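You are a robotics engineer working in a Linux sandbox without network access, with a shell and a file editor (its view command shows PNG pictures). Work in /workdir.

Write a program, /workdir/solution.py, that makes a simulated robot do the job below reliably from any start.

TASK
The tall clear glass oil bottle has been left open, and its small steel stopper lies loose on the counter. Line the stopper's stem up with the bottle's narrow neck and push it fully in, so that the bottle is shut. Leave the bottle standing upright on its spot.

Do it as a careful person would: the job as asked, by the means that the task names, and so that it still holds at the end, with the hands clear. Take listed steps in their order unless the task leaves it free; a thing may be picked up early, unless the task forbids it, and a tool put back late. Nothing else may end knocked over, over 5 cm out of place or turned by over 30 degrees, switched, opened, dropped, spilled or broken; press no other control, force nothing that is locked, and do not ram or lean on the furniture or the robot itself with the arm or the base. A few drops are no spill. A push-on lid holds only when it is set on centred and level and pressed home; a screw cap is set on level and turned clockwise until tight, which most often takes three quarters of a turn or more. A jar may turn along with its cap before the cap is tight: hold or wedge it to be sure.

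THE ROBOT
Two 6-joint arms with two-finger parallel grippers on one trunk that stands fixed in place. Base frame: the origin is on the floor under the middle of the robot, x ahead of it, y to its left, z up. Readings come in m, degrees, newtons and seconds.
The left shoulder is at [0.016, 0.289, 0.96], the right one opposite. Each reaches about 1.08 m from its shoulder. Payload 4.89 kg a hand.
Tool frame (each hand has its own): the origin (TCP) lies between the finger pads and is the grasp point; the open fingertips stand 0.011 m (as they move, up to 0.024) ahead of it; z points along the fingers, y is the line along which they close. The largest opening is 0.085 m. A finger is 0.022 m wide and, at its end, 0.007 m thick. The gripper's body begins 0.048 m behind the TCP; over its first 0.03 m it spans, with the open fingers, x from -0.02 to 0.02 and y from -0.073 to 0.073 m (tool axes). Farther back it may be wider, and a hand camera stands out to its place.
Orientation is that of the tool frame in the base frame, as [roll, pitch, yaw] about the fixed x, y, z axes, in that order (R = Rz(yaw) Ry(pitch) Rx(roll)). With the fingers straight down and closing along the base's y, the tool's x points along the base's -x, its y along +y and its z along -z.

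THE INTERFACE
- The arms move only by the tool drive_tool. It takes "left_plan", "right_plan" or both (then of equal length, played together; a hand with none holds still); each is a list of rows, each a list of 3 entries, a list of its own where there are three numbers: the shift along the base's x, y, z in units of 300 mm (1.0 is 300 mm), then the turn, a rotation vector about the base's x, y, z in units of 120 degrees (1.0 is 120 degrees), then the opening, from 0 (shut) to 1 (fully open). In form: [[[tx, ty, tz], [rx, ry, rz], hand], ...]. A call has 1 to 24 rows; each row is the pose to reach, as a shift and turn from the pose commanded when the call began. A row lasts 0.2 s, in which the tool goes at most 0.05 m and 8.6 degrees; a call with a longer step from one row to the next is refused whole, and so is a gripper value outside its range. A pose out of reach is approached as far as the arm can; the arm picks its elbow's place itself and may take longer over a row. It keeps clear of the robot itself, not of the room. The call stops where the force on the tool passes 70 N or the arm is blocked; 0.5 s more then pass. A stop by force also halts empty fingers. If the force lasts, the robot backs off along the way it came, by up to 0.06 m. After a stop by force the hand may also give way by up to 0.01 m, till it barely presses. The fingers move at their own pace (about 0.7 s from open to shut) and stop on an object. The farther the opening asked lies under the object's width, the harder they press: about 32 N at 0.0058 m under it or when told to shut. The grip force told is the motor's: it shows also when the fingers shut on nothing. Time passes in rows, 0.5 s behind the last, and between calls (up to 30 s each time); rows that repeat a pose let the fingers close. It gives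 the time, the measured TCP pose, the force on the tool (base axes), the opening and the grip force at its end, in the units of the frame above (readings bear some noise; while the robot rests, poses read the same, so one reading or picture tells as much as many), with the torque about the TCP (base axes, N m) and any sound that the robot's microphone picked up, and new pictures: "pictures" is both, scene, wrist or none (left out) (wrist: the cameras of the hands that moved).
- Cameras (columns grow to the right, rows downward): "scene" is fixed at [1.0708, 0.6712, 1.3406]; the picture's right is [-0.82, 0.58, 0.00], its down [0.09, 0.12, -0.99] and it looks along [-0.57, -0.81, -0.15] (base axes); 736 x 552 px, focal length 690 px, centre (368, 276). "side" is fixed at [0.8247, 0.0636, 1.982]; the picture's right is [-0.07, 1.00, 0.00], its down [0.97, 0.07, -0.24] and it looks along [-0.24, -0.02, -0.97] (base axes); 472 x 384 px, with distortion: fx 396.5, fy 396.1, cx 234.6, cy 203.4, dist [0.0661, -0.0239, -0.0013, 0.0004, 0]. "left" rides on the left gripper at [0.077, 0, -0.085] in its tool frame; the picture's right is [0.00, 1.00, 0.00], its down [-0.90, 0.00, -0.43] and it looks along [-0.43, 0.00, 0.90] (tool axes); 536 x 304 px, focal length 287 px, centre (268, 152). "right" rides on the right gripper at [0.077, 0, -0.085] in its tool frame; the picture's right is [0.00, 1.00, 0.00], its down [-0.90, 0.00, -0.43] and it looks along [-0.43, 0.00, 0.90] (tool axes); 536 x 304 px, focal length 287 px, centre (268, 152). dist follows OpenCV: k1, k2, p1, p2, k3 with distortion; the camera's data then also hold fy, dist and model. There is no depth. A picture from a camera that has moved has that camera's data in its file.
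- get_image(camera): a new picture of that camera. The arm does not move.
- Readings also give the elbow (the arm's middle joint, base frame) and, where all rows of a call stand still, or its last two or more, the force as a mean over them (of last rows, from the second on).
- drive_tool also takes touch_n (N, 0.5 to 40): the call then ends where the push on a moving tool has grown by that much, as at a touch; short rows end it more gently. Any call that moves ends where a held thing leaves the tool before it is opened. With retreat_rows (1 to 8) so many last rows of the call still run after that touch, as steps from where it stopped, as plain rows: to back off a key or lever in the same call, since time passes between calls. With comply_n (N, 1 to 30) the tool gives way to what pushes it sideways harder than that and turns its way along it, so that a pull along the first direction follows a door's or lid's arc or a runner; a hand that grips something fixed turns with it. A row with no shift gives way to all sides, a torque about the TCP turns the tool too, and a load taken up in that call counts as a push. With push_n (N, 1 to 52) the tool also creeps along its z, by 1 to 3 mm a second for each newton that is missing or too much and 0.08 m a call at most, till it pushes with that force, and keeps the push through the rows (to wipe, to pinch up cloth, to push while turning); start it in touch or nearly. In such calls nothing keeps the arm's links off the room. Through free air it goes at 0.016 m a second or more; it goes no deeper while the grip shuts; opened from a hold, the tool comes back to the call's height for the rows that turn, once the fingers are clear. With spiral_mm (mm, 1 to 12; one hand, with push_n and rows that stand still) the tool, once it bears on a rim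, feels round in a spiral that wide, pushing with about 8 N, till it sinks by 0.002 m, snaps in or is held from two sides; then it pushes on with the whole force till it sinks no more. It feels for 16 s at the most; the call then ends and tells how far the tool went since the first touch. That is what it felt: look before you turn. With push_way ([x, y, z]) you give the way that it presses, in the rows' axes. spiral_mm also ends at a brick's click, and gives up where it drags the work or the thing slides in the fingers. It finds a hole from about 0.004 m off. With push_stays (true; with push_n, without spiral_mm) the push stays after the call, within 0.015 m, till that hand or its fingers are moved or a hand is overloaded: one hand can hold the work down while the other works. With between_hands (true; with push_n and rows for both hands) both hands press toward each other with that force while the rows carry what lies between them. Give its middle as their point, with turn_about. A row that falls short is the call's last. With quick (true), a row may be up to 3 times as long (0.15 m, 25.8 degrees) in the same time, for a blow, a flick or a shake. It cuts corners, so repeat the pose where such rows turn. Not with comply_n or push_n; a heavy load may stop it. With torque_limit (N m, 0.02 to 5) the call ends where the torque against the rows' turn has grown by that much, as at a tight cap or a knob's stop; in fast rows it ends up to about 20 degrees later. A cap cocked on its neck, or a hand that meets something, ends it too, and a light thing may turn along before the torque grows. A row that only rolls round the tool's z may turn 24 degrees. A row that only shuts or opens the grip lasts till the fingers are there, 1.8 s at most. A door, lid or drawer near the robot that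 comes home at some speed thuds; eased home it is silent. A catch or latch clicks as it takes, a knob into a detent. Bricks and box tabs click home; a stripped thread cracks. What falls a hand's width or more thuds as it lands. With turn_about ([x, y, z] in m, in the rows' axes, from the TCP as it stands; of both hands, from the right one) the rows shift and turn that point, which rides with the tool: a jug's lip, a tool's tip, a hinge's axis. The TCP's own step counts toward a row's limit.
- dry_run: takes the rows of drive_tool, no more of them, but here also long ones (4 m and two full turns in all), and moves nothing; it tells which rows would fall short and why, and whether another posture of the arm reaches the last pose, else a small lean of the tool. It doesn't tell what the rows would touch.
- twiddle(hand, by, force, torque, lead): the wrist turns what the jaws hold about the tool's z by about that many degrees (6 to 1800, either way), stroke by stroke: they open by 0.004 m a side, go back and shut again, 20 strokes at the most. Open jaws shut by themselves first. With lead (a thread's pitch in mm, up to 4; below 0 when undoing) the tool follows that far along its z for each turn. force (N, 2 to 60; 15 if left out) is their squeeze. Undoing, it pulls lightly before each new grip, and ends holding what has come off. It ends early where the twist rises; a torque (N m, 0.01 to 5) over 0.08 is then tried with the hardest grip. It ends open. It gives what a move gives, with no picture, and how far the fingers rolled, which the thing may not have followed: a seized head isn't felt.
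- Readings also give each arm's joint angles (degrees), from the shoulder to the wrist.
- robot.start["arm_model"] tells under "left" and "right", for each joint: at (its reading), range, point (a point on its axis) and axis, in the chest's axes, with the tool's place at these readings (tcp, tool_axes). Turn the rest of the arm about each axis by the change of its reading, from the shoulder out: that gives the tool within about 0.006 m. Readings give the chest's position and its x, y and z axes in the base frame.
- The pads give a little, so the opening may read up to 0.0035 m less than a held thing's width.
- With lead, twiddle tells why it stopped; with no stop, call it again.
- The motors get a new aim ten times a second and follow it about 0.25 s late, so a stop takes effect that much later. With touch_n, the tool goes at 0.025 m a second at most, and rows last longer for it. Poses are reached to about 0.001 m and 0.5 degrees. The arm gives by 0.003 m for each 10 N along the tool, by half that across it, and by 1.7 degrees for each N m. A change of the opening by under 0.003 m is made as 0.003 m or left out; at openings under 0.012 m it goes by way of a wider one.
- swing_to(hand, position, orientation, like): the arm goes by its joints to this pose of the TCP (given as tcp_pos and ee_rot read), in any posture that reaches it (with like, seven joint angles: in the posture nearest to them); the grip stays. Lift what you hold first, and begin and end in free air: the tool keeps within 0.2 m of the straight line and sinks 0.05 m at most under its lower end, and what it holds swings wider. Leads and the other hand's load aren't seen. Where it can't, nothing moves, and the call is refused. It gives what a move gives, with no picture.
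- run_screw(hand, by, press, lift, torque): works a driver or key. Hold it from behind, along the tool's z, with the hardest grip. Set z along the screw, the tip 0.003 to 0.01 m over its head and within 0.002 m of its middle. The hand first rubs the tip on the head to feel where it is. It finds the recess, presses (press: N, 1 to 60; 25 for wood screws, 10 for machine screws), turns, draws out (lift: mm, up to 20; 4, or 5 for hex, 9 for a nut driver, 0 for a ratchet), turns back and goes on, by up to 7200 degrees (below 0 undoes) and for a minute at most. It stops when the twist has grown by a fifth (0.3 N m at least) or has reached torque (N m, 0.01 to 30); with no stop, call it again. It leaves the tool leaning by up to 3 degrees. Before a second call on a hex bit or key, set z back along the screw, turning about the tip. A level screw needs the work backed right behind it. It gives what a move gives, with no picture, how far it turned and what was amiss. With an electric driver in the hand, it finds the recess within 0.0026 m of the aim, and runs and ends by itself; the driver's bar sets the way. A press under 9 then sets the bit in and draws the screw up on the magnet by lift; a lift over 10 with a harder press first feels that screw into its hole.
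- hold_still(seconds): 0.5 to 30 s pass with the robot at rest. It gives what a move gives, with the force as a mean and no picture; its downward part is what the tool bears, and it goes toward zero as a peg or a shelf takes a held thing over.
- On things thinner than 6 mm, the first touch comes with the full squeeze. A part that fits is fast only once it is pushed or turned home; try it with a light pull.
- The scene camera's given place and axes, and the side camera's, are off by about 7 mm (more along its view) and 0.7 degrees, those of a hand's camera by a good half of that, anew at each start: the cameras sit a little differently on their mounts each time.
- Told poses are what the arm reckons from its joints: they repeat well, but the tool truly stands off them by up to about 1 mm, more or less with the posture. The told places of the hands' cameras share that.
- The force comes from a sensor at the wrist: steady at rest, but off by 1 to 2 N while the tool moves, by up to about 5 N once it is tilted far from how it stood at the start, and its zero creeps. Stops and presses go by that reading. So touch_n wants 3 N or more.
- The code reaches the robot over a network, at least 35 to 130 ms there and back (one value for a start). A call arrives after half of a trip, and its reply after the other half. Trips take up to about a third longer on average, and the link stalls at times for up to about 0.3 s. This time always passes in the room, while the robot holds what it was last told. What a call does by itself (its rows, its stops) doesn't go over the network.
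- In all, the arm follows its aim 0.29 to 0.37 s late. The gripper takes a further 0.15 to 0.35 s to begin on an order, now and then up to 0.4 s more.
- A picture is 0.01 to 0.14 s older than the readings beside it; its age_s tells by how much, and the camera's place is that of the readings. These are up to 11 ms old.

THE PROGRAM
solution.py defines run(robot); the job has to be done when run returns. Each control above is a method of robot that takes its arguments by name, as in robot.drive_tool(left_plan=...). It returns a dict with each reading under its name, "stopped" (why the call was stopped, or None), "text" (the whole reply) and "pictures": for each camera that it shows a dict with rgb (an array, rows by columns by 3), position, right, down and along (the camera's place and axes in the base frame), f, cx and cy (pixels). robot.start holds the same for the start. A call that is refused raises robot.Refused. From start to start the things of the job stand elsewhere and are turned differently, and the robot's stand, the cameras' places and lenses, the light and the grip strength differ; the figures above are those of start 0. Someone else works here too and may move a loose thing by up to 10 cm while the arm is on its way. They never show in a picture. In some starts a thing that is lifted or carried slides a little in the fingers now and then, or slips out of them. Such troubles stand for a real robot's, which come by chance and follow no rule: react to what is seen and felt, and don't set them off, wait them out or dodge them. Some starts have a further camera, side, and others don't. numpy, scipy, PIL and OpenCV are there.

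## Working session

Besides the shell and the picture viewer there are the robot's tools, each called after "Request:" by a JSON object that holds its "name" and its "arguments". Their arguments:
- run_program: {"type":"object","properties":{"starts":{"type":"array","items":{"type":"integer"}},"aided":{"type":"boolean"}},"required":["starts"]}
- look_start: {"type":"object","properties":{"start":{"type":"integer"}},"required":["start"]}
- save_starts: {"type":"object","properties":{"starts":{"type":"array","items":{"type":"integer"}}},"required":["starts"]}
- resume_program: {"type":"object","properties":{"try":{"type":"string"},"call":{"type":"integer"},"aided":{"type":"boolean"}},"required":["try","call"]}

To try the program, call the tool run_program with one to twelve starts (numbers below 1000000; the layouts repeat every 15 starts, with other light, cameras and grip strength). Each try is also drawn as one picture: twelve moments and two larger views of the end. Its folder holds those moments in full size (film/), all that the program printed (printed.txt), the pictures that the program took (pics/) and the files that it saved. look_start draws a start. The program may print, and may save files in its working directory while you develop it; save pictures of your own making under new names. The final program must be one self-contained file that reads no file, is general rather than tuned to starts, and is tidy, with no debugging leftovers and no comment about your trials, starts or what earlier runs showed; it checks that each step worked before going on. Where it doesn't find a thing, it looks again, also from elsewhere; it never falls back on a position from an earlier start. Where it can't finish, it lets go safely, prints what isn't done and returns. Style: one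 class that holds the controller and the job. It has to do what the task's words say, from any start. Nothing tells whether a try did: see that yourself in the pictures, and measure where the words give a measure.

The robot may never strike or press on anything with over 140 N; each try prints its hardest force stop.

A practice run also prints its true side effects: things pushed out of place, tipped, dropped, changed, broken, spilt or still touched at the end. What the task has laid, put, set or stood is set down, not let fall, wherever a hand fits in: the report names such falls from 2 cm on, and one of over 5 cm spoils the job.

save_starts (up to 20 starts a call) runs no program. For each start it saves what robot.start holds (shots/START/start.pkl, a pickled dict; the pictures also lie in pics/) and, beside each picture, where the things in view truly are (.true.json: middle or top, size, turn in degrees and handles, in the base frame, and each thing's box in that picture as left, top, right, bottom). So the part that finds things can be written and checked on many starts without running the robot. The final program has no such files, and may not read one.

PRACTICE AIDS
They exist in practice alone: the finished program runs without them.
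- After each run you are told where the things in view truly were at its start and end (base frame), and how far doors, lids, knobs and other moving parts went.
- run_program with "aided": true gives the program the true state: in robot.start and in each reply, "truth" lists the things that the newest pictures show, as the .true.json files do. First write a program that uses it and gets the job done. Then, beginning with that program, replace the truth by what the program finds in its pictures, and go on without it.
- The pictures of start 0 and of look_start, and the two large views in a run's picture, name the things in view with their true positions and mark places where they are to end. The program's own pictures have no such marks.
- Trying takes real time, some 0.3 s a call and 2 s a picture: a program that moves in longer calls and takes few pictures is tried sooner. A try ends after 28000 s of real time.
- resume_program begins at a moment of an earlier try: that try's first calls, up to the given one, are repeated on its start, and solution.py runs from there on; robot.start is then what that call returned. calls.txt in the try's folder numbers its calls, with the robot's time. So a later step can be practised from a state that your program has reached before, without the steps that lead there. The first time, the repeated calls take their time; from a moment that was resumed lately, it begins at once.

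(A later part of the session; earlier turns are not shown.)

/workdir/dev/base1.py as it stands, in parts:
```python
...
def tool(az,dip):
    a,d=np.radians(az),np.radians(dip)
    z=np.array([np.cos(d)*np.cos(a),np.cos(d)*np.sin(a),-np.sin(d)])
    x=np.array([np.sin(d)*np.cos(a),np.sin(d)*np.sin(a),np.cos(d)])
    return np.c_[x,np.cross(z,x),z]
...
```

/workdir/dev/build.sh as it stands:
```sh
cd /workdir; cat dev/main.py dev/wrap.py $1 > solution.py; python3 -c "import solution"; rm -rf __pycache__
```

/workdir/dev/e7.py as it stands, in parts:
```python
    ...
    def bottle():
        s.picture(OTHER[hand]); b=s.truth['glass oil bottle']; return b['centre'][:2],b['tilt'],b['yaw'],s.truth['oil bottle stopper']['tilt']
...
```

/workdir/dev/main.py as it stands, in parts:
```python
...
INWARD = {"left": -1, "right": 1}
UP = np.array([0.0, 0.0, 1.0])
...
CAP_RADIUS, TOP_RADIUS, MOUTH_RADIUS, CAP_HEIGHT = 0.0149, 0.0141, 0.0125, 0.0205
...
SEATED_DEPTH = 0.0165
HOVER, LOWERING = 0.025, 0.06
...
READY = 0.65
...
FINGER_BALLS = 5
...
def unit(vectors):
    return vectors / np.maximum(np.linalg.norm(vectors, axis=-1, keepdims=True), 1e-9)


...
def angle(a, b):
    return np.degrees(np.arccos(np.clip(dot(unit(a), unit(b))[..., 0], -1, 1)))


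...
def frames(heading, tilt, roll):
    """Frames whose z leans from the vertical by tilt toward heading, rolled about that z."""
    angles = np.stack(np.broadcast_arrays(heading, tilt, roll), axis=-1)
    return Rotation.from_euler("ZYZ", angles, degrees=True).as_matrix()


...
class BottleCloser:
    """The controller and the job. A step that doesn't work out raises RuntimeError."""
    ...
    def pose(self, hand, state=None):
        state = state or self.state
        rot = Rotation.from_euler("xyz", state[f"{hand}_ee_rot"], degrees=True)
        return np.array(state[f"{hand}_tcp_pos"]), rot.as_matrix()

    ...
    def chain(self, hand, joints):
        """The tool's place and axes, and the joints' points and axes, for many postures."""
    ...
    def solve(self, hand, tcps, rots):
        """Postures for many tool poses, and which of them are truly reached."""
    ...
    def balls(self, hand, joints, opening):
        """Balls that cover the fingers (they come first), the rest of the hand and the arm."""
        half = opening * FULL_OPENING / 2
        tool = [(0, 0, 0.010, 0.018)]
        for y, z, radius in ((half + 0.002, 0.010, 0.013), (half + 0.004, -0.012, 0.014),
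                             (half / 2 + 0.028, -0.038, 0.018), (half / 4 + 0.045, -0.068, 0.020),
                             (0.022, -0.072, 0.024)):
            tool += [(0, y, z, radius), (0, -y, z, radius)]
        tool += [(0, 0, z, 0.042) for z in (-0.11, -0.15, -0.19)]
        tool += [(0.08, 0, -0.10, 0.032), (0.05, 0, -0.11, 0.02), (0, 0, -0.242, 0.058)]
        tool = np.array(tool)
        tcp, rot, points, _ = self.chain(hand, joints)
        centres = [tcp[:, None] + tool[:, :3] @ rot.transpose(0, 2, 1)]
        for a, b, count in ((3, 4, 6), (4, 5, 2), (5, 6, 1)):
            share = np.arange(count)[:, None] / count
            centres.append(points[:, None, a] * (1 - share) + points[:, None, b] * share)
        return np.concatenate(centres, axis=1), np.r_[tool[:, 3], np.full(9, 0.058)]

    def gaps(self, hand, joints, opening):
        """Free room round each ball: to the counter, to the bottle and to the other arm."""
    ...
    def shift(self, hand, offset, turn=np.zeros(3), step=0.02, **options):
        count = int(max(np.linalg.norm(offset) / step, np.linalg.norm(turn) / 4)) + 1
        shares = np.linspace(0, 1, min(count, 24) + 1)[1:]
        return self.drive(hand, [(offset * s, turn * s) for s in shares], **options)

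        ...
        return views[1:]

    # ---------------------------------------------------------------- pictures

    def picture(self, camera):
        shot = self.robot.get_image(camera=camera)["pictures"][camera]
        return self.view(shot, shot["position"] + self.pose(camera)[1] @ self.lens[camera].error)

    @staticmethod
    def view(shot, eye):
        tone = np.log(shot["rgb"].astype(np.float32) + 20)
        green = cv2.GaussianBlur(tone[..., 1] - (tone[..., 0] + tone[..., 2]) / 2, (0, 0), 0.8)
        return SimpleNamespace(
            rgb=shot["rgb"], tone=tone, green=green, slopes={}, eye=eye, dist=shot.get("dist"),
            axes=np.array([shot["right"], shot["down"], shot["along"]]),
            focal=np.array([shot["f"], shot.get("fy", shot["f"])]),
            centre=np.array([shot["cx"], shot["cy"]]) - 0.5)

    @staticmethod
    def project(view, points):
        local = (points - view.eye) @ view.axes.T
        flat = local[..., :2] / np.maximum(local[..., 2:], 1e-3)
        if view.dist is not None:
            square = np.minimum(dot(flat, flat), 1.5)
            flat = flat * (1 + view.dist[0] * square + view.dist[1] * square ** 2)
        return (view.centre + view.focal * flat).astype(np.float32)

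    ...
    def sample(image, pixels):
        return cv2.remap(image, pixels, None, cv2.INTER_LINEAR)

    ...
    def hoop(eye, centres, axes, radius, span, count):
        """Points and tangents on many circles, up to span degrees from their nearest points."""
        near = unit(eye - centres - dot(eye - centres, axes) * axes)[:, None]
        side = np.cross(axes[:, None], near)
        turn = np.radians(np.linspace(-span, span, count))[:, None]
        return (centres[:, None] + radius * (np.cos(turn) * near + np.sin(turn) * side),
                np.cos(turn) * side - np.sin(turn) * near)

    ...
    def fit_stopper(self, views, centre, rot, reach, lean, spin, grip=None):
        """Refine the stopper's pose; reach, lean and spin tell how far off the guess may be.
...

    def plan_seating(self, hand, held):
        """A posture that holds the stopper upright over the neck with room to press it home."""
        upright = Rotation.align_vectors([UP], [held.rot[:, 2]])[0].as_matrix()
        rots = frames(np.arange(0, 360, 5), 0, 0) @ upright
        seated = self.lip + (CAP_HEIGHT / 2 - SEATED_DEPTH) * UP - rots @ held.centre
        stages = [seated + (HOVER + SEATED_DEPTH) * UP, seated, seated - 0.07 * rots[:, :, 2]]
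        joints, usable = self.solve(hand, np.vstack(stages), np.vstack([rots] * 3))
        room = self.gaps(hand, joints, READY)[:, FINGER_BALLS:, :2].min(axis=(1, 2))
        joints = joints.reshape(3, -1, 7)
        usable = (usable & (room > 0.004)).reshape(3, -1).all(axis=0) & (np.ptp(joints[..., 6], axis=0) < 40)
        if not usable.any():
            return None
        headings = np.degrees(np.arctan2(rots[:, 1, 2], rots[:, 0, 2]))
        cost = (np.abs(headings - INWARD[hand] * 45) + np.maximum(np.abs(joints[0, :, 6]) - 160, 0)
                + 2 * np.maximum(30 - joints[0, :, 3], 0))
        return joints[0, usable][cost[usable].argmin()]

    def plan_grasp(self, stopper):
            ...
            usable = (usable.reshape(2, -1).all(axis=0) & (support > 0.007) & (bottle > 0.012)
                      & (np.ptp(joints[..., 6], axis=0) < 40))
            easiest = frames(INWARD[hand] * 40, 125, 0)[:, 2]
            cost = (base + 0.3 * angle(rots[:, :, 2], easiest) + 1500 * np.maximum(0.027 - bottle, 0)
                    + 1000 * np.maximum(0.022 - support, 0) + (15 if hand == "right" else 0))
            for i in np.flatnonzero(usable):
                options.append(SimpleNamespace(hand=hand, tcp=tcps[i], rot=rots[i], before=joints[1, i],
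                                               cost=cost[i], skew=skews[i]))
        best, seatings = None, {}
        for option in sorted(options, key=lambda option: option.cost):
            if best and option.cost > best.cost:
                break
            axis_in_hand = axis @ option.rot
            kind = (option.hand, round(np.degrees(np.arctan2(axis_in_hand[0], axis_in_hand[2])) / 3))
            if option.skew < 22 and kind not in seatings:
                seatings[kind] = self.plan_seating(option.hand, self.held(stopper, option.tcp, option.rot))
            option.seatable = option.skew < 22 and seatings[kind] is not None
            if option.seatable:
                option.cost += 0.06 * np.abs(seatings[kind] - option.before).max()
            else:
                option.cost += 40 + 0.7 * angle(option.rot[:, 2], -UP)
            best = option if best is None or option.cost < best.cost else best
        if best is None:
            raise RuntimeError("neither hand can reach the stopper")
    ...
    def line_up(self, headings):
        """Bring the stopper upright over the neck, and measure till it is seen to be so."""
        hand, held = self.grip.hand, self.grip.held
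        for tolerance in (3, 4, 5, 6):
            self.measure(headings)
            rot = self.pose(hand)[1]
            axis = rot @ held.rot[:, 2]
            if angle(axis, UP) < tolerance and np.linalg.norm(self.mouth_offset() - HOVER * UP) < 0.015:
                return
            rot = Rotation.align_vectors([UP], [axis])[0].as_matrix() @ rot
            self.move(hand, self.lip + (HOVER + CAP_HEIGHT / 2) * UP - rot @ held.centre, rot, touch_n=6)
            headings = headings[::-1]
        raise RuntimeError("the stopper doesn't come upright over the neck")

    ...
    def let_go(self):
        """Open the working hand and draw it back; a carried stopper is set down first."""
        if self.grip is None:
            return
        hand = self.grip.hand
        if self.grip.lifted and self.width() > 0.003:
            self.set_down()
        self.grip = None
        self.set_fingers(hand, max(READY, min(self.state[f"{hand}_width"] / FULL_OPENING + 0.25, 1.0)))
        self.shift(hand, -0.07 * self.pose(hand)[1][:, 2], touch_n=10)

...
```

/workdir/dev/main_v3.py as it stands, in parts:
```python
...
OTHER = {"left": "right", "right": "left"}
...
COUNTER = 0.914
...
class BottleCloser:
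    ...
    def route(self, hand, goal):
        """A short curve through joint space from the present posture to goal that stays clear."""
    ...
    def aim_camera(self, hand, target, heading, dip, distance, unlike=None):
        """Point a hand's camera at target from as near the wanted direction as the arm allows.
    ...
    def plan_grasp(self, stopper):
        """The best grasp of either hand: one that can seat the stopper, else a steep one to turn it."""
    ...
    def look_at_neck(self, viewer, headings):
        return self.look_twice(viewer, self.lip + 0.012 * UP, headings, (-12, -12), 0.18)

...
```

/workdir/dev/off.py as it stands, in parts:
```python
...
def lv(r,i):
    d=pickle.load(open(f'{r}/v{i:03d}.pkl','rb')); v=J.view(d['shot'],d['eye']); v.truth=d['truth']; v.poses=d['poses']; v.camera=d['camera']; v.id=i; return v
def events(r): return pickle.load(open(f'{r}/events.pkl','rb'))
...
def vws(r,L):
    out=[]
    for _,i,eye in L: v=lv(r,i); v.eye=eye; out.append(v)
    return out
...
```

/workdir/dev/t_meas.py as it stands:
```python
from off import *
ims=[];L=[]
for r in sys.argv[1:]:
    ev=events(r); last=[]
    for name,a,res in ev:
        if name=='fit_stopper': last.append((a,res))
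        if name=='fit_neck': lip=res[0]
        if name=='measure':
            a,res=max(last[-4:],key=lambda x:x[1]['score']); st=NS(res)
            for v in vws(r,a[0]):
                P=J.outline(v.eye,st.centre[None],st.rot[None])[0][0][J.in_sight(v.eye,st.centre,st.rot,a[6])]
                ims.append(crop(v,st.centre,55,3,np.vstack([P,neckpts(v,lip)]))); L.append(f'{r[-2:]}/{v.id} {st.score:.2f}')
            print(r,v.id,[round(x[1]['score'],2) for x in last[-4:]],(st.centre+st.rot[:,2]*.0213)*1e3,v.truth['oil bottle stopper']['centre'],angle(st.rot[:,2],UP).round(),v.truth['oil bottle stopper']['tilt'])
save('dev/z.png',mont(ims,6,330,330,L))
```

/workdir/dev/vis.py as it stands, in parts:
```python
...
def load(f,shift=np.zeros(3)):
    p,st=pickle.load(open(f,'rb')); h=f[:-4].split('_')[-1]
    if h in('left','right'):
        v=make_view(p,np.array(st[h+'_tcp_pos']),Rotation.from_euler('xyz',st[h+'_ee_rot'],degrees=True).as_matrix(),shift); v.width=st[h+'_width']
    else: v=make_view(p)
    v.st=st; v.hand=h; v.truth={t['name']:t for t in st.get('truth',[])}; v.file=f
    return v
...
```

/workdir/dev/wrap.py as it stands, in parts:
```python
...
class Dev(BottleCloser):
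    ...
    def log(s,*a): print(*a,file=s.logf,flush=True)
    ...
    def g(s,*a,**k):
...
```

View /workdir/runs/025_start35/film.png

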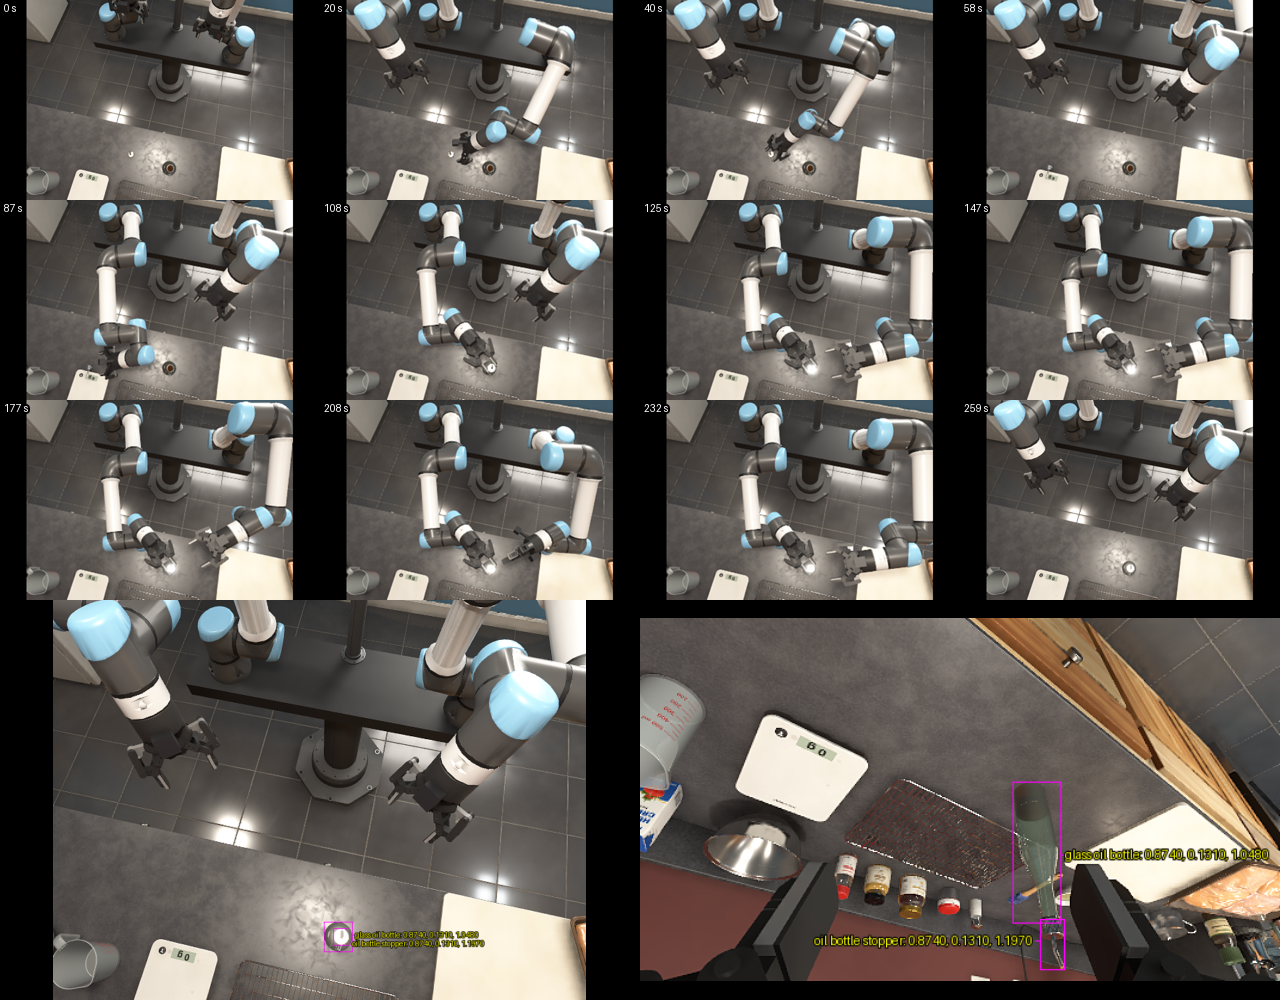

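```bash
cd /workdir; cat > dev/z.py <<'EOF'
from off import *
np.set_printoptions(precision=3)
class F: start=pickle.load(open('runs/025_start35/start.pkl','rb'))
J=BottleCloser(F); J.lip=np.array([.874,.131,1.182])
for p,e in (([0.8228,0.0789,1.1655],[-1.4,65.3,48.7]),([0.8616, 0.1183, 1.1748],[-0.4, 65.8, 49.4]),([0.8621, 0.1226, 1.1916],[-0.8, 62.6, 49.2])):
    R=Rotation.from_euler('xyz',e,degrees=True).as_matrix()
    q,ok=J.solve('right',np.array([p]),R[None]); print(q,ok, R[:,2])
    c,r=J.balls('right',q,READY); g=J.gaps('right',q,READY)[0]
    print(np.c_[c[0],r,g[:,0]][-11:])
    print(J.chain('right',q)[2][0])
EOF
python3 dev/z.py; grep -n "240.6" -B4 runs/025_start35/log.txt | cut -c1-260
```

```text
[[ 16.988  64.649   0.     50.285 233.745  60.108  14.683]] [ True] [0.581 0.698 0.418]
[[ 0.773  0.018  1.074  0.02   0.14 ]
 [ 0.682 -0.09   1.064  0.058  0.092]
 [ 0.425 -0.301  1.142  0.058  0.17 ]
 [ 0.482 -0.284  1.115  0.058  0.143]
 [ 0.539 -0.267  1.087  0.058  0.115]
 [ 0.595 -0.249  1.059  0.058  0.087]
 [ 0.652 -0.232  1.032  0.058  0.06 ]
 [ 0.709 -0.215  1.004  0.058  0.032]
 [ 0.765 -0.198  0.977  0.058  0.005]
 [ 0.747 -0.137  0.977  0.058  0.005]
 [ 0.728 -0.076  0.977  0.058  0.005]]
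[[ 0.06  -0.42   0.96 ]
 [ 0.02  -0.288  0.96 ]
 [ 0.02  -0.288  0.96 ]
 [ 0.425 -0.301  1.142]
 [ 0.765 -0.198  0.977]
 [ 0.728 -0.076  0.977]
 [ 0.74  -0.02   1.106]]
[[ 19.089  74.039   0.     29.228 220.879  62.191  13.533]] [ True] [0.588 0.697 0.41 ]
[[ 0.81   0.057  1.084  0.02   0.15 ]
 [ 0.719 -0.05   1.076  0.058  0.104]
 [ 0.444 -0.28   1.077  0.058  0.118]
 [ 0.504 -0.259  1.062  0.058  0.09 ]
 [ 0.564 -0.238  1.047  0.058  0.075]
 [ 0.624 -0.218  1.032  0.058  0.06 ]
 [ 0.684 -0.197  1.017  0.058  0.045]
 [ 0.744 -0.176  1.002  0.058  0.03 ]
 [ 0.805 -0.155  0.987  0.058  0.015]
 [ 0.784 -0.095  0.987  0.058  0.015]
 [ 0.763 -0.035  0.987  0.058  0.015]]
[[ 0.06  -0.42   0.96 ]
 [ 0.015 -0.29   0.96 ]
 [ 0.015 -0.29   0.96 ]
 [ 0.444 -0.28   1.077]
 [ 0.805 -0.155  0.987]
 [ 0.763 -0.035  0.987]
 [ 0.778  0.019  1.117]]
[[ 19.551  77.971   0.     19.96  218.978  63.164  14.789]] [ True] [0.569 0.681 0.46 ]
[[ 0.814  0.065  1.097  0.02   0.163]
 [ 0.724 -0.042  1.08   0.058  0.108]
 [ 0.449 -0.275  1.049  0.058  0.113]
 [ 0.51  -0.253  1.04   0.058  0.068]
 [ 0.571 -0.231  1.031  0.058  0.059]
 [ 0.632 -0.21   1.022  0.058  0.05 ]
 [ 0.693 -0.188  1.013  0.058  0.041]
 [ 0.754 -0.166  1.004  0.058  0.032]
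 [ 0.815 -0.145  0.995  0.058  0.023]
 [ 0.794 -0.085  0.995  0.058  0.023]
 [ 0.773 -0.025  0.994  0.058  0.022]]
[[ 0.06  -0.42   0.96 ]
 [ 0.014 -0.29   0.96 ]
 [ 0.014 -0.29   0.96 ]
 [ 0.449 -0.275  1.049]
 [ 0.815 -0.145  0.995]
 [ 0.773 -0.025  0.994]
 [ 0.781  0.026  1.126]]
185- drive right 12 {'touch_n': 22.0} 235.0 [0.8616, 0.1183, 1.1748] [-0.4, 65.8, 49.4] F [-2.9, 2.0, 6.5] w 0.0295 stopped in row 12 (right hand): the force on the tool changed by as mu snap
186- drive right 1  235.9 [0.8627, 0.1185, 1.1749] [0.0, 66.2, 49.9] F [-2.3, 2.4, 7.3] w 0.0295  
187-press () -> None  [0.0s]
188- drive right 1  237.3 [0.8623, 0.1184, 1.174] [0.2, 66.3, 50.1] F [-2.8, 2.5, 4.2] w 0.0553  
189: drive right 4 {'touch_n': 10} 240.6 [0.8228, 0.0789, 1.1655] [-1.4, 65.3, 48.7] F [-2.7, 2.7, 4.2] w 0.0553 stopped in row 4 (right hand): the arm was blocked (forearm on somethi 
```

```bash
cd /workdir; python3 dev/t_meas.py runs/025_start33 runs/025_start34 runs/025_start35
```

```text
runs/025_start33 18 [np.float64(0.56), np.float64(0.55), np.float64(0.54), np.float64(0.55)] [ 915.4   134.02 1238.84] [0.916, 0.135, 1.239] 1.0 0
runs/025_start33 20 [np.float64(0.57), np.float64(0.57), np.float64(0.58), np.float64(0.57)] [ 914.98  133.98 1237.36] [0.917, 0.134, 1.239] 1.0 0
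runs/025_start33 22 [np.float64(0.53), np.float64(0.53), np.float64(0.53), np.float64(0.54)] [ 916.24  136.08 1238.97] [0.917, 0.136, 1.239] 1.0 0
runs/025_start34 16 [np.float64(0.62), np.float64(0.61), np.float64(0.61), np.float64(0.62)] [ 916.92  183.27 1239.45] [0.917, 0.185, 1.24] 1.0 2
runs/025_start34 18 [np.float64(0.62), np.float64(0.61), np.float64(0.61), np.float64(0.59)] [ 924.05  192.5  1239.04] [0.923, 0.191, 1.239] 2.0 2
runs/025_start35 14 [np.float64(0.52), np.float64(0.51), np.float64(0.52), np.float64(0.56)] [ 871.58  130.74 1239.4 ] [0.873, 0.132, 1.239] 7.0 2
runs/025_start35 16 [np.float64(0.58), np.float64(0.58), np.float64(0.52), np.float64(0.56)] [ 872.15  133.91 1239.53] [0.875, 0.133, 1.24] 1.0 5
runs/025_start35 18 [np.float64(0.53), np.float64(0.53), np.float64(0.53), np.float64(0.54)] [ 876.34  131.19 1239.97] [0.877, 0.133, 1.24] 2.0 5
runs/025_start35 20 [np.float64(0.57), np.float64(0.57), np.float64(0.56), np.float64(0.56)] [ 872.23  129.42 1239.24] [0.873, 0.13, 1.239] 4.0 5
runs/025_start35 22 [np.float64(0.56), np.float64(0.55), np.float64(0.55), np.float64(0.57)] [ 874.33  132.2  1238.66] [0.876, 0.132, 1.239] 1.0 1
```

View /workdir/dev/z.png

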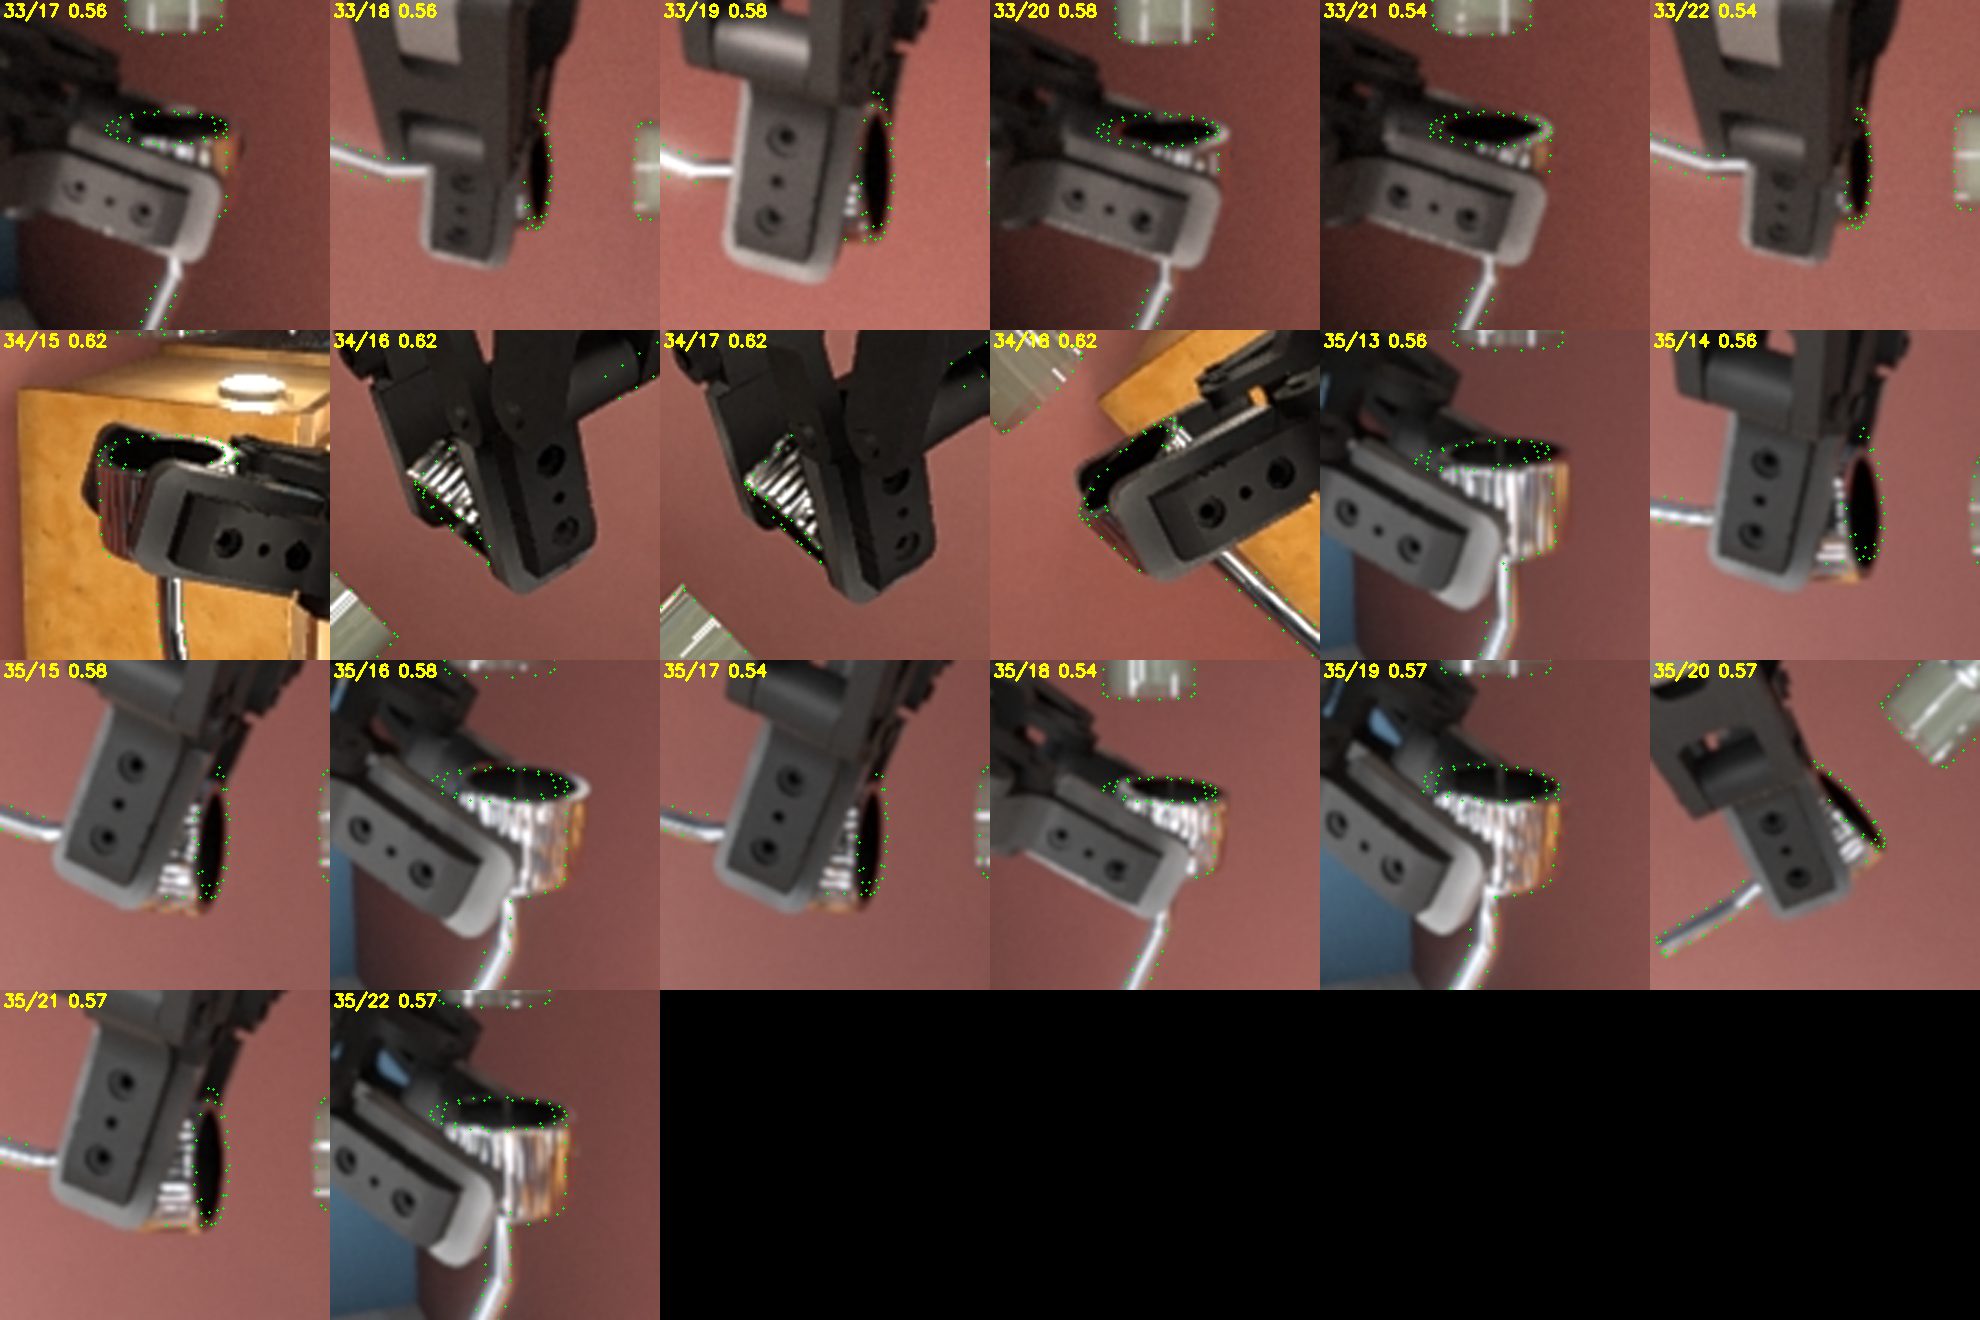

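```bash
cd /workdir; cat > dev/t_hollow.py <<'EOF'
from off import *
import os
from multiprocessing import Pool
def cases():
    out=[]
    for r in sorted(glob.glob('runs/01[5-9]_*')+glob.glob('runs/02*')):
        if not os.path.exists(r+'/events.pkl'): continue
        ev=events(r); last=[]
        for name,a,res in ev:
            if name=='fit_stopper': last.append((a,res))
            if name=='fit_neck': lip=res[0]; last=[]
            if name=='measure' and last and len(last[0][0])>6:
                V=last[0][0][0]; t=lv(r,V[-1][1]).truth
                if 'oil bottle stopper' in t and 'glass oil bottle' in t: out.append((r,lip,[x[0] for x in last],np.array(t['oil bottle stopper']['centre'])-t['glass oil bottle']['centre'],t['oil bottle stopper']['tilt']))
    return out
class H(BottleCloser):
    W=0; CAP=.5; BAND=.0012; ENDS=False
    def hollow(self,view,centres,rots):
        axes=rots[:,:,2]
        grey=view.tone.mean(axis=2) if not hasattr(view,'grey') else view.grey
        view.grey=grey
        i,o=(self.sample(grey,self.project(view,self.hoop(view.eye,centres-axes*CAP_HEIGHT/2,axes,MOUTH_RADIUS+d,172,24)[0])) for d in (-self.BAND,self.BAND))
        w=np.abs(np.sin(np.radians(np.linspace(-172,172,24))))**4 if self.ENDS else np.ones(24)
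        return np.clip(o-i,-self.CAP,self.CAP)@w/w.sum()/self.CAP
    def outline(self,eye,centres,rots):
        self._c=centres,rots
        return super().outline(eye,centres,rots)
    def outline_match(self,views,outlines,masks,blur):
        s=super().outline_match(views,outlines,masks,blur)
        return s+self.W*np.mean([self.hollow(v,*self._c) for v in views],axis=0) if self.W else s
VAR=eval(sys.argv[1])
def one(c):
    r,lip,A,rel,tilt=c; V=vws(r,A[0][0]); res=[]
    for var in VAR:
        K=H(Fake); vars(K).update(var)
        f=max((K.fit_stopper(V,*a[1:]) for a in A),key=lambda f:f.score)
        res.append(np.r_[((f.centre+f.rot[:,2]*.0213-lip)-rel)[:2]*1e3,angle(f.rot[:,2],UP)-tilt,f.score])
    return res
if __name__=='__main__':
    C=cases(); print(len(C))
    with Pool(2) as p: E=np.array(p.map(one,C))
    pickle.dump((C,E),open('dev/hollow.pkl','wb'))
    flat=np.array([c[2][0][6][1][2,2]>-.45 for c in C])
    for k,var in enumerate(VAR):
        d=np.linalg.norm(E[:,k,:2],axis=1)
        print(var,*[f'{n} n={m.sum()} med {np.median(d[m]):.2f} p90 {np.percentile(d[m],90):.2f} >1.5:{(d[m]>1.5).sum()} tilt {np.abs(E[m,k,2]).mean():.1f} |' for n,m in (('normal',~flat),('flat',flat))])
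EOF
OMP_NUM_THREADS=1 timeout 570 python3 dev/t_hollow.py "[{},dict(W=.15,ENDS=True),dict(W=.15)]"
```

```text
76
{} normal n=44 med 0.87 p90 1.99 >1.5:10 tilt 0.8 | flat n=32 med 1.43 p90 3.00 >1.5:15 tilt 1.1 |
{'W': 0.15, 'ENDS': True} normal n=44 med 0.82 p90 1.95 >1.5:6 tilt 0.6 | flat n=32 med 1.32 p90 3.93 >1.5:15 tilt 0.7 |
{'W': 0.15} normal n=44 med 0.85 p90 1.99 >1.5:10 tilt 0.7 | flat n=32 med 1.80 p90 4.08 >1.5:17 tilt 0.8 |
```

```bash
cd /workdir; cat > dev/z.py <<'EOF'
from off import *
C,E=pickle.load(open('dev/hollow.pkl','rb'))
for c,e in zip(C,E):
    R=c[2][0][6][1]; h=unit(R[:2,2]); M=np.array([h,[-h[1],h[0]]])
    if np.linalg.norm(e[:2,:2],axis=1).max()>1.5: print(c[0][5:],c[2][0][0][0][1],'dip%.0f'%np.degrees(np.arcsin(-R[2,2])),*[(M@x[:2]).round(1) for x in e[:2]],e[:2,3])
EOF
python3 dev/z.py
```

```text
015_start16 5 dip37 [0.6 2. ] [0.4 1.4] [0.56 0.71]
015_start22 5 dip34 [ 1.5 -0.6] [ 1.4 -0.5] [0.68 0.81]
015_start27 5 dip36 [ 0.8 -2.3] [ 0.9 -2.3] [0.67 0.82]
016_start27 8 dip35 [ 1.  -1.6] [ 1.  -1.5] [0.69 0.83]
016_start45 8 dip36 [ 0.2 -1.9] [-0.5 -0.2] [0.59 0.69]
016_start5 10 dip39 [-1.5 -0.2] [-1.3 -0.1] [0.7  0.85]
016_start7 8 dip37 [ 0.1 -0.9] [ 0.5 -2. ] [0.67 0.81]
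017_start10 13 dip45 [ 1. -2.] [ 1.  -2.1] [0.6  0.69]
017_start10 15 dip39 [ 1.5 -1.7] [0.3 0.7] [0.6  0.67]
017_start2 19 dip31 [-0.1  0.1] [-1.7  4.3] [0.56 0.66]
017_start6 19 dip13 [ 0.  -1.9] [ 0.2 -2.1] [0.53 0.6 ]
017_start9 13 dip-19 [-1.8  2.5] [-1.6  1.9] [0.65 0.73]
017_start9 15 dip-19 [-2.   2.4] [-1.   3.9] [0.6  0.66]
017_start9 17 dip-19 [-1.7  0.7] [-1.5  0.8] [0.64 0.7 ]
018_start11 19 dip14 [-1.  -0.1] [-2.9  3. ] [0.59 0.69]
019_start10 35 dip28 [-0.2 -1.6] [-2.2 -4.5] [0.48 0.6 ]
019_start10 37 dip25 [-1.5 -2.6] [-1.9 -3.4] [0.47 0.6 ]
019_start2 25 dip25 [ 0.1 -0.6] [-1.5  3.6] [0.52 0.59]
019_start2 27 dip20 [-0.4 -0.4] [-1.5  3.5] [0.52 0.62]
019_start3 39 dip9 [ 0.3 -1.5] [-0.1 -1.9] [0.64 0.74]
019_start4 29 dip20 [-1.   1.7] [-0.6  0.6] [0.57 0.67]
020_start13 8 dip44 [ 0.8 -2.6] [ 0.4 -0.5] [0.67 0.82]
023_start25 13 dip-20 [1.2 0.7] [1.  1.3] [0.6  0.68]
025_start19 21 dip11 [2. 0.] [2.  0.1] [0.7  0.85]
025_start22 15 dip11 [-0.2  0.6] [-0.7 -1.5] [0.56 0.65]
025_start33 17 dip-16 [-1.8  1.9] [-1.7  2.2] [0.56 0.62]
025_start33 19 dip-16 [-1.7  2.2] [-0.6 -0. ] [0.58 0.67]
025_start34 15 dip18 [ 1.9 -3.7] [ 1.9 -4. ] [0.62 0.72]
025_start35 13 dip-20 [-2.3 -0.1] [0.5 0.6] [0.56 0.62]
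025_start35 15 dip-27 [-1.9  1.6] [-0.3 -0.8] [0.58 0.63]
025_start35 17 dip-27 [-1.6 -1.2] [-0.4  0.4] [0.54 0.6 ]
025_start35 19 dip-27 [-1.2  1.1] [-0.7  1.9] [0.57 0.69]
```

```bash
cd /workdir; python3 - <<'EOF'
s=open('dev/main.py').read()
def rep(a,b):
    global s
    assert s.count(a)==1,(a,s.count(a))
    s=s.replace(a,b)
rep("np.r_[tool[:, 3], np.full(9, 0.058)]","np.r_[tool[:, 3], np.full(6, 0.058), np.full(3, 0.07)]")
rep('''    def plan_seating(self, hand, held):
        """A posture that holds the stopper upright over the neck with room to press it home."""
        upright = Rotation.align_vectors([UP], [held.rot[:, 2]])[0].as_matrix()
        rots = frames(np.arange(0, 360, 5), 0, 0) @ upright
        seated = self.lip + (CAP_HEIGHT / 2 - SEATED_DEPTH) * UP - rots @ held.centre
        stages = [seated + (HOVER + SEATED_DEPTH) * UP, seated, seated - 0.07 * rots[:, :, 2]]
        joints, usable = self.solve(hand, np.vstack(stages), np.vstack([rots] * 3))
        room = self.gaps(hand, joints, READY)[:, FINGER_BALLS:, :2].min(axis=(1, 2))
        joints = joints.reshape(3, -1, 7)
        usable = (usable & (room > 0.004)).reshape(3, -1).all(axis=0) & (np.ptp(joints[..., 6], axis=0) < 40)
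        if not usable.any():
            return None
        headings = np.degrees(np.arctan2(rots[:, 1, 2], rots[:, 0, 2]))
        cost = (np.abs(headings - INWARD[hand] * 45) + np.maximum(np.abs(joints[0, :, 6]) - 160, 0)
                + 2 * np.maximum(30 - joints[0, :, 3], 0))
        return joints[0, usable][cost[usable].argmin()]
''','''    def seatings(self, hand, held, rots, margins):
        """Postures that hold the stopper over the neck, and which of them leave room to press it home.

        margins holds the least room to the counter and to the bottle.
        """
        seated = self.lip + (CAP_HEIGHT / 2 - SEATED_DEPTH) * UP - rots @ held.centre
        stages = [seated + (HOVER + SEATED_DEPTH) * UP, seated, seated + self.drawing_back(rots)]
        joints, usable = self.solve(hand, np.vstack(stages), np.vstack([rots] * 3))
        usable &= np.all(self.gaps(hand, joints, READY)[:, FINGER_BALLS:, :2] > margins, axis=(1, 2))
        joints = joints.reshape(3, -1, 7)
        return joints[0], usable.reshape(3, -1).all(axis=0) & (np.ptp(joints[..., 6], axis=0) < 40)

    def plan_seating(self, hand, held):
        """The best posture that holds the stopper upright over the neck, if there is one."""
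        upright = Rotation.align_vectors([UP], [held.rot[:, 2]])[0].as_matrix()
        rots = frames(np.arange(0, 360, 5), 0, 0) @ upright
        joints, usable = self.seatings(hand, held, rots, [0.025, 0.004])
        if not usable.any():
            return None
        headings = np.degrees(np.arctan2(rots[:, 1, 2], rots[:, 0, 2]))
        cost = (np.abs(headings - INWARD[hand] * 45) + np.maximum(np.abs(joints[:, 6]) - 160, 0)
                + 2 * np.maximum(30 - joints[:, 3], 0))
        return joints[usable][cost[usable].argmin()]
''')
rep('''    @staticmethod
    def held(stopper, tcp, rot):''','''    @staticmethod
    def drawing_back(rots):
        """The shift that takes open fingers off the stopper: backward, but never down."""
        return np.maximum(-0.07 * rots[..., 2], [-1, -1, 0])

    @staticmethod
    def held(stopper, tcp, rot):''')
rep("self.shift(hand, -0.07 * self.pose(hand)[1][:, 2], touch_n=10)","self.shift(hand, self.drawing_back(self.pose(hand)[1]), touch_n=10)")
rep('''            rot = Rotation.align_vectors([UP], [axis])[0].as_matrix() @ rot
''','''            rot = Rotation.align_vectors([UP], [axis])[0].as_matrix() @ rot
            if not self.seatings(hand, held, rot[None], [0.005, -0.004])[1][0]:
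                raise RuntimeError("the stopper has turned too far in the fingers")
''')
s=s.replace("best, seatings = None, {}","best, postures = None, {}").replace("kind not in seatings","kind not in postures").replace("seatings[kind]","postures[kind]")
open('dev/main.py','w').write(s)
EOF
cat dev/t_plan.py; python3 dev/st.py 'runs/022_*'
```

```text
from off import *
for s in range(15):
    tr=None
    for f in glob.glob(f'runs/00[67]_start{s}/p04*.pkl'): tr={t['name']:t for t in pickle.load(open(f,'rb'))[1]['truth']}
    J.lip=np.array(tr['glass oil bottle']['centre'])+[0,0,.134]; c=np.array(tr['oil bottle stopper']['centre']); c[2]=COUNTER+CAP_HEIGHT/2
    st=SimpleNamespace(centre=c,rot=np.eye(3)); t=time.time(); g=J.plan_grasp(st); z=g.rot[:,2]
    tcp=J.grasp_places(st,g.rot[None])[0]; q=J.plan_seating(g.hand,J.held(st,tcp,g.rot)); R=J.chain(g.hand,q[None])[1][0]
    print(s,c[:2],J.lip[:2],g.hand,round(np.degrees(np.arctan2(z[1],z[0]))),round(np.degrees(np.arcsin(-z[2]))),round(g.cost,1),J.gaps(g.hand,J.solve(g.hand,tcp[None],g.rot[None])[0],READY)[0,5:].min(0)*1e3,g.before.round(),'seat',round(np.degrees(np.arctan2(R[1,2],R[0,2]))),q.round(),round(time.time()-t,1))
022_start100 S0.44 a0.54 n2.4 h0.62 P1 N0.70/15.6
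022_start101 S0.49 a0.51 n2.4 h0.67 P1 N0.74/15.2
022_start102 S0.38 a0.52 n2.2 h0.69 P1 N0.65/16.2
022_start103 S0.44 a0.49 n2.2 h0.61 n2.4 h0.63 P1 N0.66/16.3
022_start104 S0.43 a0.47 n2.1 h0.64 P2 N0.70/16.1
022_start105 S0.54 a0.52 n2.4 h0.72 P2 N0.80/16.3
022_start106 S0.47 a0.54 n2.0 h0.68 P1 N0.85/14.8
022_start107 S0.44 a0.53 n2.4 h0.64 P1 N0.81/16.9
022_start108 S0.53 a0.53 SLIP x:pick S0.62 a0.56 x:carry down S0.53 a0.48 x:carry down S0.55 a0.63 x:carry SLIP SLIP x:follow_bottle SLIP down x:set_down S0.54 a0.66 x:carry down S0.52 a0.63 x:carry down S0.60 a0.49 x:carry down S0.52 a0.52 n2.2 h0.64 n2.7 h0.60 P1 N0.72/16.3
022_start109 S0.49 a0.51 n2.4 h0.69 P4 N0.80/15.1
022_start110 S0.44 a0.52 n2.0 h0.66 P1 N0.66/15.4
022_start111 S0.52 a0.54 n2.4 h0.67 P4 N0.70/14.3
```

```bash
cd /workdir; cat > dev/t_view.py <<'EOF'
from off import *
import main_v3, main
for s in range(15):
    tr=None
    for f in glob.glob(f'runs/00[67]_start{s}/p04*.pkl'): tr={t['name']:t for t in pickle.load(open(f,'rb'))[1]['truth']}
    row=[]
    for M in (main_v3,main):
        K=M.BottleCloser(Fake); K.state=dict(K.state)
        def travel(h,q,step=0,slack=0,K=K):
            K.route(h,q); K.state[h+'_joint angles']=q
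        K.travel=travel
        def pic(h,K=K):
            t,R,_,_=K.chain(h,K.joints(h)[None]); return SimpleNamespace(eye=t[0]+R[0]@K.lens[h].place)
        K.picture=pic
        for h in OTHER: K.aim_camera(h,np.array([0.92, 0, COUNTER + 0.06]), INWARD[h] * 38, 40, 0.58)
        K.lip=np.array(tr['glass oil bottle']['centre'])+[0,0,.134]; c=np.array(tr['oil bottle stopper']['centre']); c[2]=COUNTER+CAP_HEIGHT/2
        st=SimpleNamespace(centre=c,rot=np.eye(3)); g=K.plan_grasp(st)
        K.opening[g.hand]=0; q=K.plan_seating(g.hand,K.held(st,g.tcp,g.rot)); K.state[g.hand+'_joint angles']=q
        o=[g.hand[0],round(g.cost,1)]
        for H in ((65,5),(5,45)):
            for v in K.look_at_neck(OTHER[g.hand],H):
                d=K.lip+.012*UP-v.eye; o.append('%d/%d/%d'%(np.degrees(np.arctan2(d[1],d[0])).round(),np.degrees(np.arcsin(unit(d)[2])).round(),round(np.linalg.norm(d)*100)))
        row.append(o)
    print(s,*row[0],'|',*row[1])
EOF
python3 dev/t_view.py
```

```text
0 l 2.3 65/12/18 5/12/22 5/12/22 55/12/18 | l 3.8 65/12/18 5/12/22 5/12/22 45/12/18
1 l 17.2 65/12/18 5/12/22 5/12/22 55/12/18 | l 19.2 65/12/18 5/12/22 5/12/22 55/12/18
2 l 2.4 65/12/18 5/12/22 5/12/22 55/12/18 | l 3.8 65/12/18 5/12/22 5/12/22 45/12/18
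3 l 2.2 65/12/18 5/12/22 5/12/22 55/12/18 | l 3.7 65/12/18 5/12/22 5/12/22 45/12/18
4 l 2.4 65/12/18 5/12/22 5/12/22 55/12/18 | l 3.9 65/12/18 5/12/22 5/12/22 45/12/18
5 l 2.3 65/12/18 5/12/22 5/12/22 55/12/18 | l 3.8 65/12/18 5/12/22 5/12/22 45/12/18
6 l 2.1 65/12/18 5/12/22 5/12/22 55/12/18 | l 3.7 65/12/18 5/12/22 5/12/22 45/12/18
7 l 2.5 65/12/18 5/12/22 5/12/22 55/12/18 | l 4.0 65/12/18 5/12/22 5/12/22 45/12/18
8 l 9.6 65/12/18 5/22/18 5/22/18 45/12/18 | l 9.6 65/12/18 5/22/18 5/22/18 45/12/18
9 l 2.5 65/12/18 5/12/22 5/12/22 55/12/18 | l 4.1 65/12/18 5/12/22 5/12/22 55/12/18
10 l 17.0 65/12/18 5/12/22 5/12/22 45/12/18 | l 17.6 65/12/18 5/22/18 5/22/18 45/12/18
11 l 3.4 65/12/18 5/12/22 5/12/22 45/22/18 | l 11.4 65/12/18 5/12/22 5/12/22 45/22/18
12 l 2.6 65/12/18 5/12/22 5/12/22 55/12/18 | l 4.1 65/12/18 5/12/22 5/12/22 45/12/18
13 r 18.3 -65/12/18 -5/12/22 -5/12/22 -55/12/18 | r 20.2 -65/12/18 -5/12/22 -5/12/22 -45/12/18
14 l 2.3 65/12/18 5/12/22 5/12/22 55/12/18 | l 3.8 65/12/18 5/12/22 5/12/22 45/12/18
```

```bash
cd /workdir; cat > dev/e12.py <<'EOF'
class Moved(Dev):
    done=0
    def off(s,lo,hi):
        rng=np.random.default_rng(int(abs(s.robot.start['right_tcp_pos'][0]*1e4+s.robot.start['left_tcp_pos'][1]*1e5))+s.done)
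        a=rng.uniform(0,6.28); o=rng.uniform(lo,hi)*np.array([np.cos(a),np.sin(a),0]); print('offset',o.round(3)); return o
    def find_things(s):
        st=super().find_things()
        if s.done==0:
            st.centre=st.centre+s.off(.01,.07); s.free_spot=st.centre; s.first_views=[None,None]; s.done=1
        return st
    def carry(s):
        if s.done==1: s.lip=s.lip+s.off(.01,.09); s.done=2
        return super().carry()
def run(robot):
    d=Moved(robot)
    try: d.run()
    except Exception as e: d.log(traceback.format_exc()); print('EXC',repr(e)[:200])
EOF
sh dev/build.sh dev/e12.py
```

```text
(no output)
```

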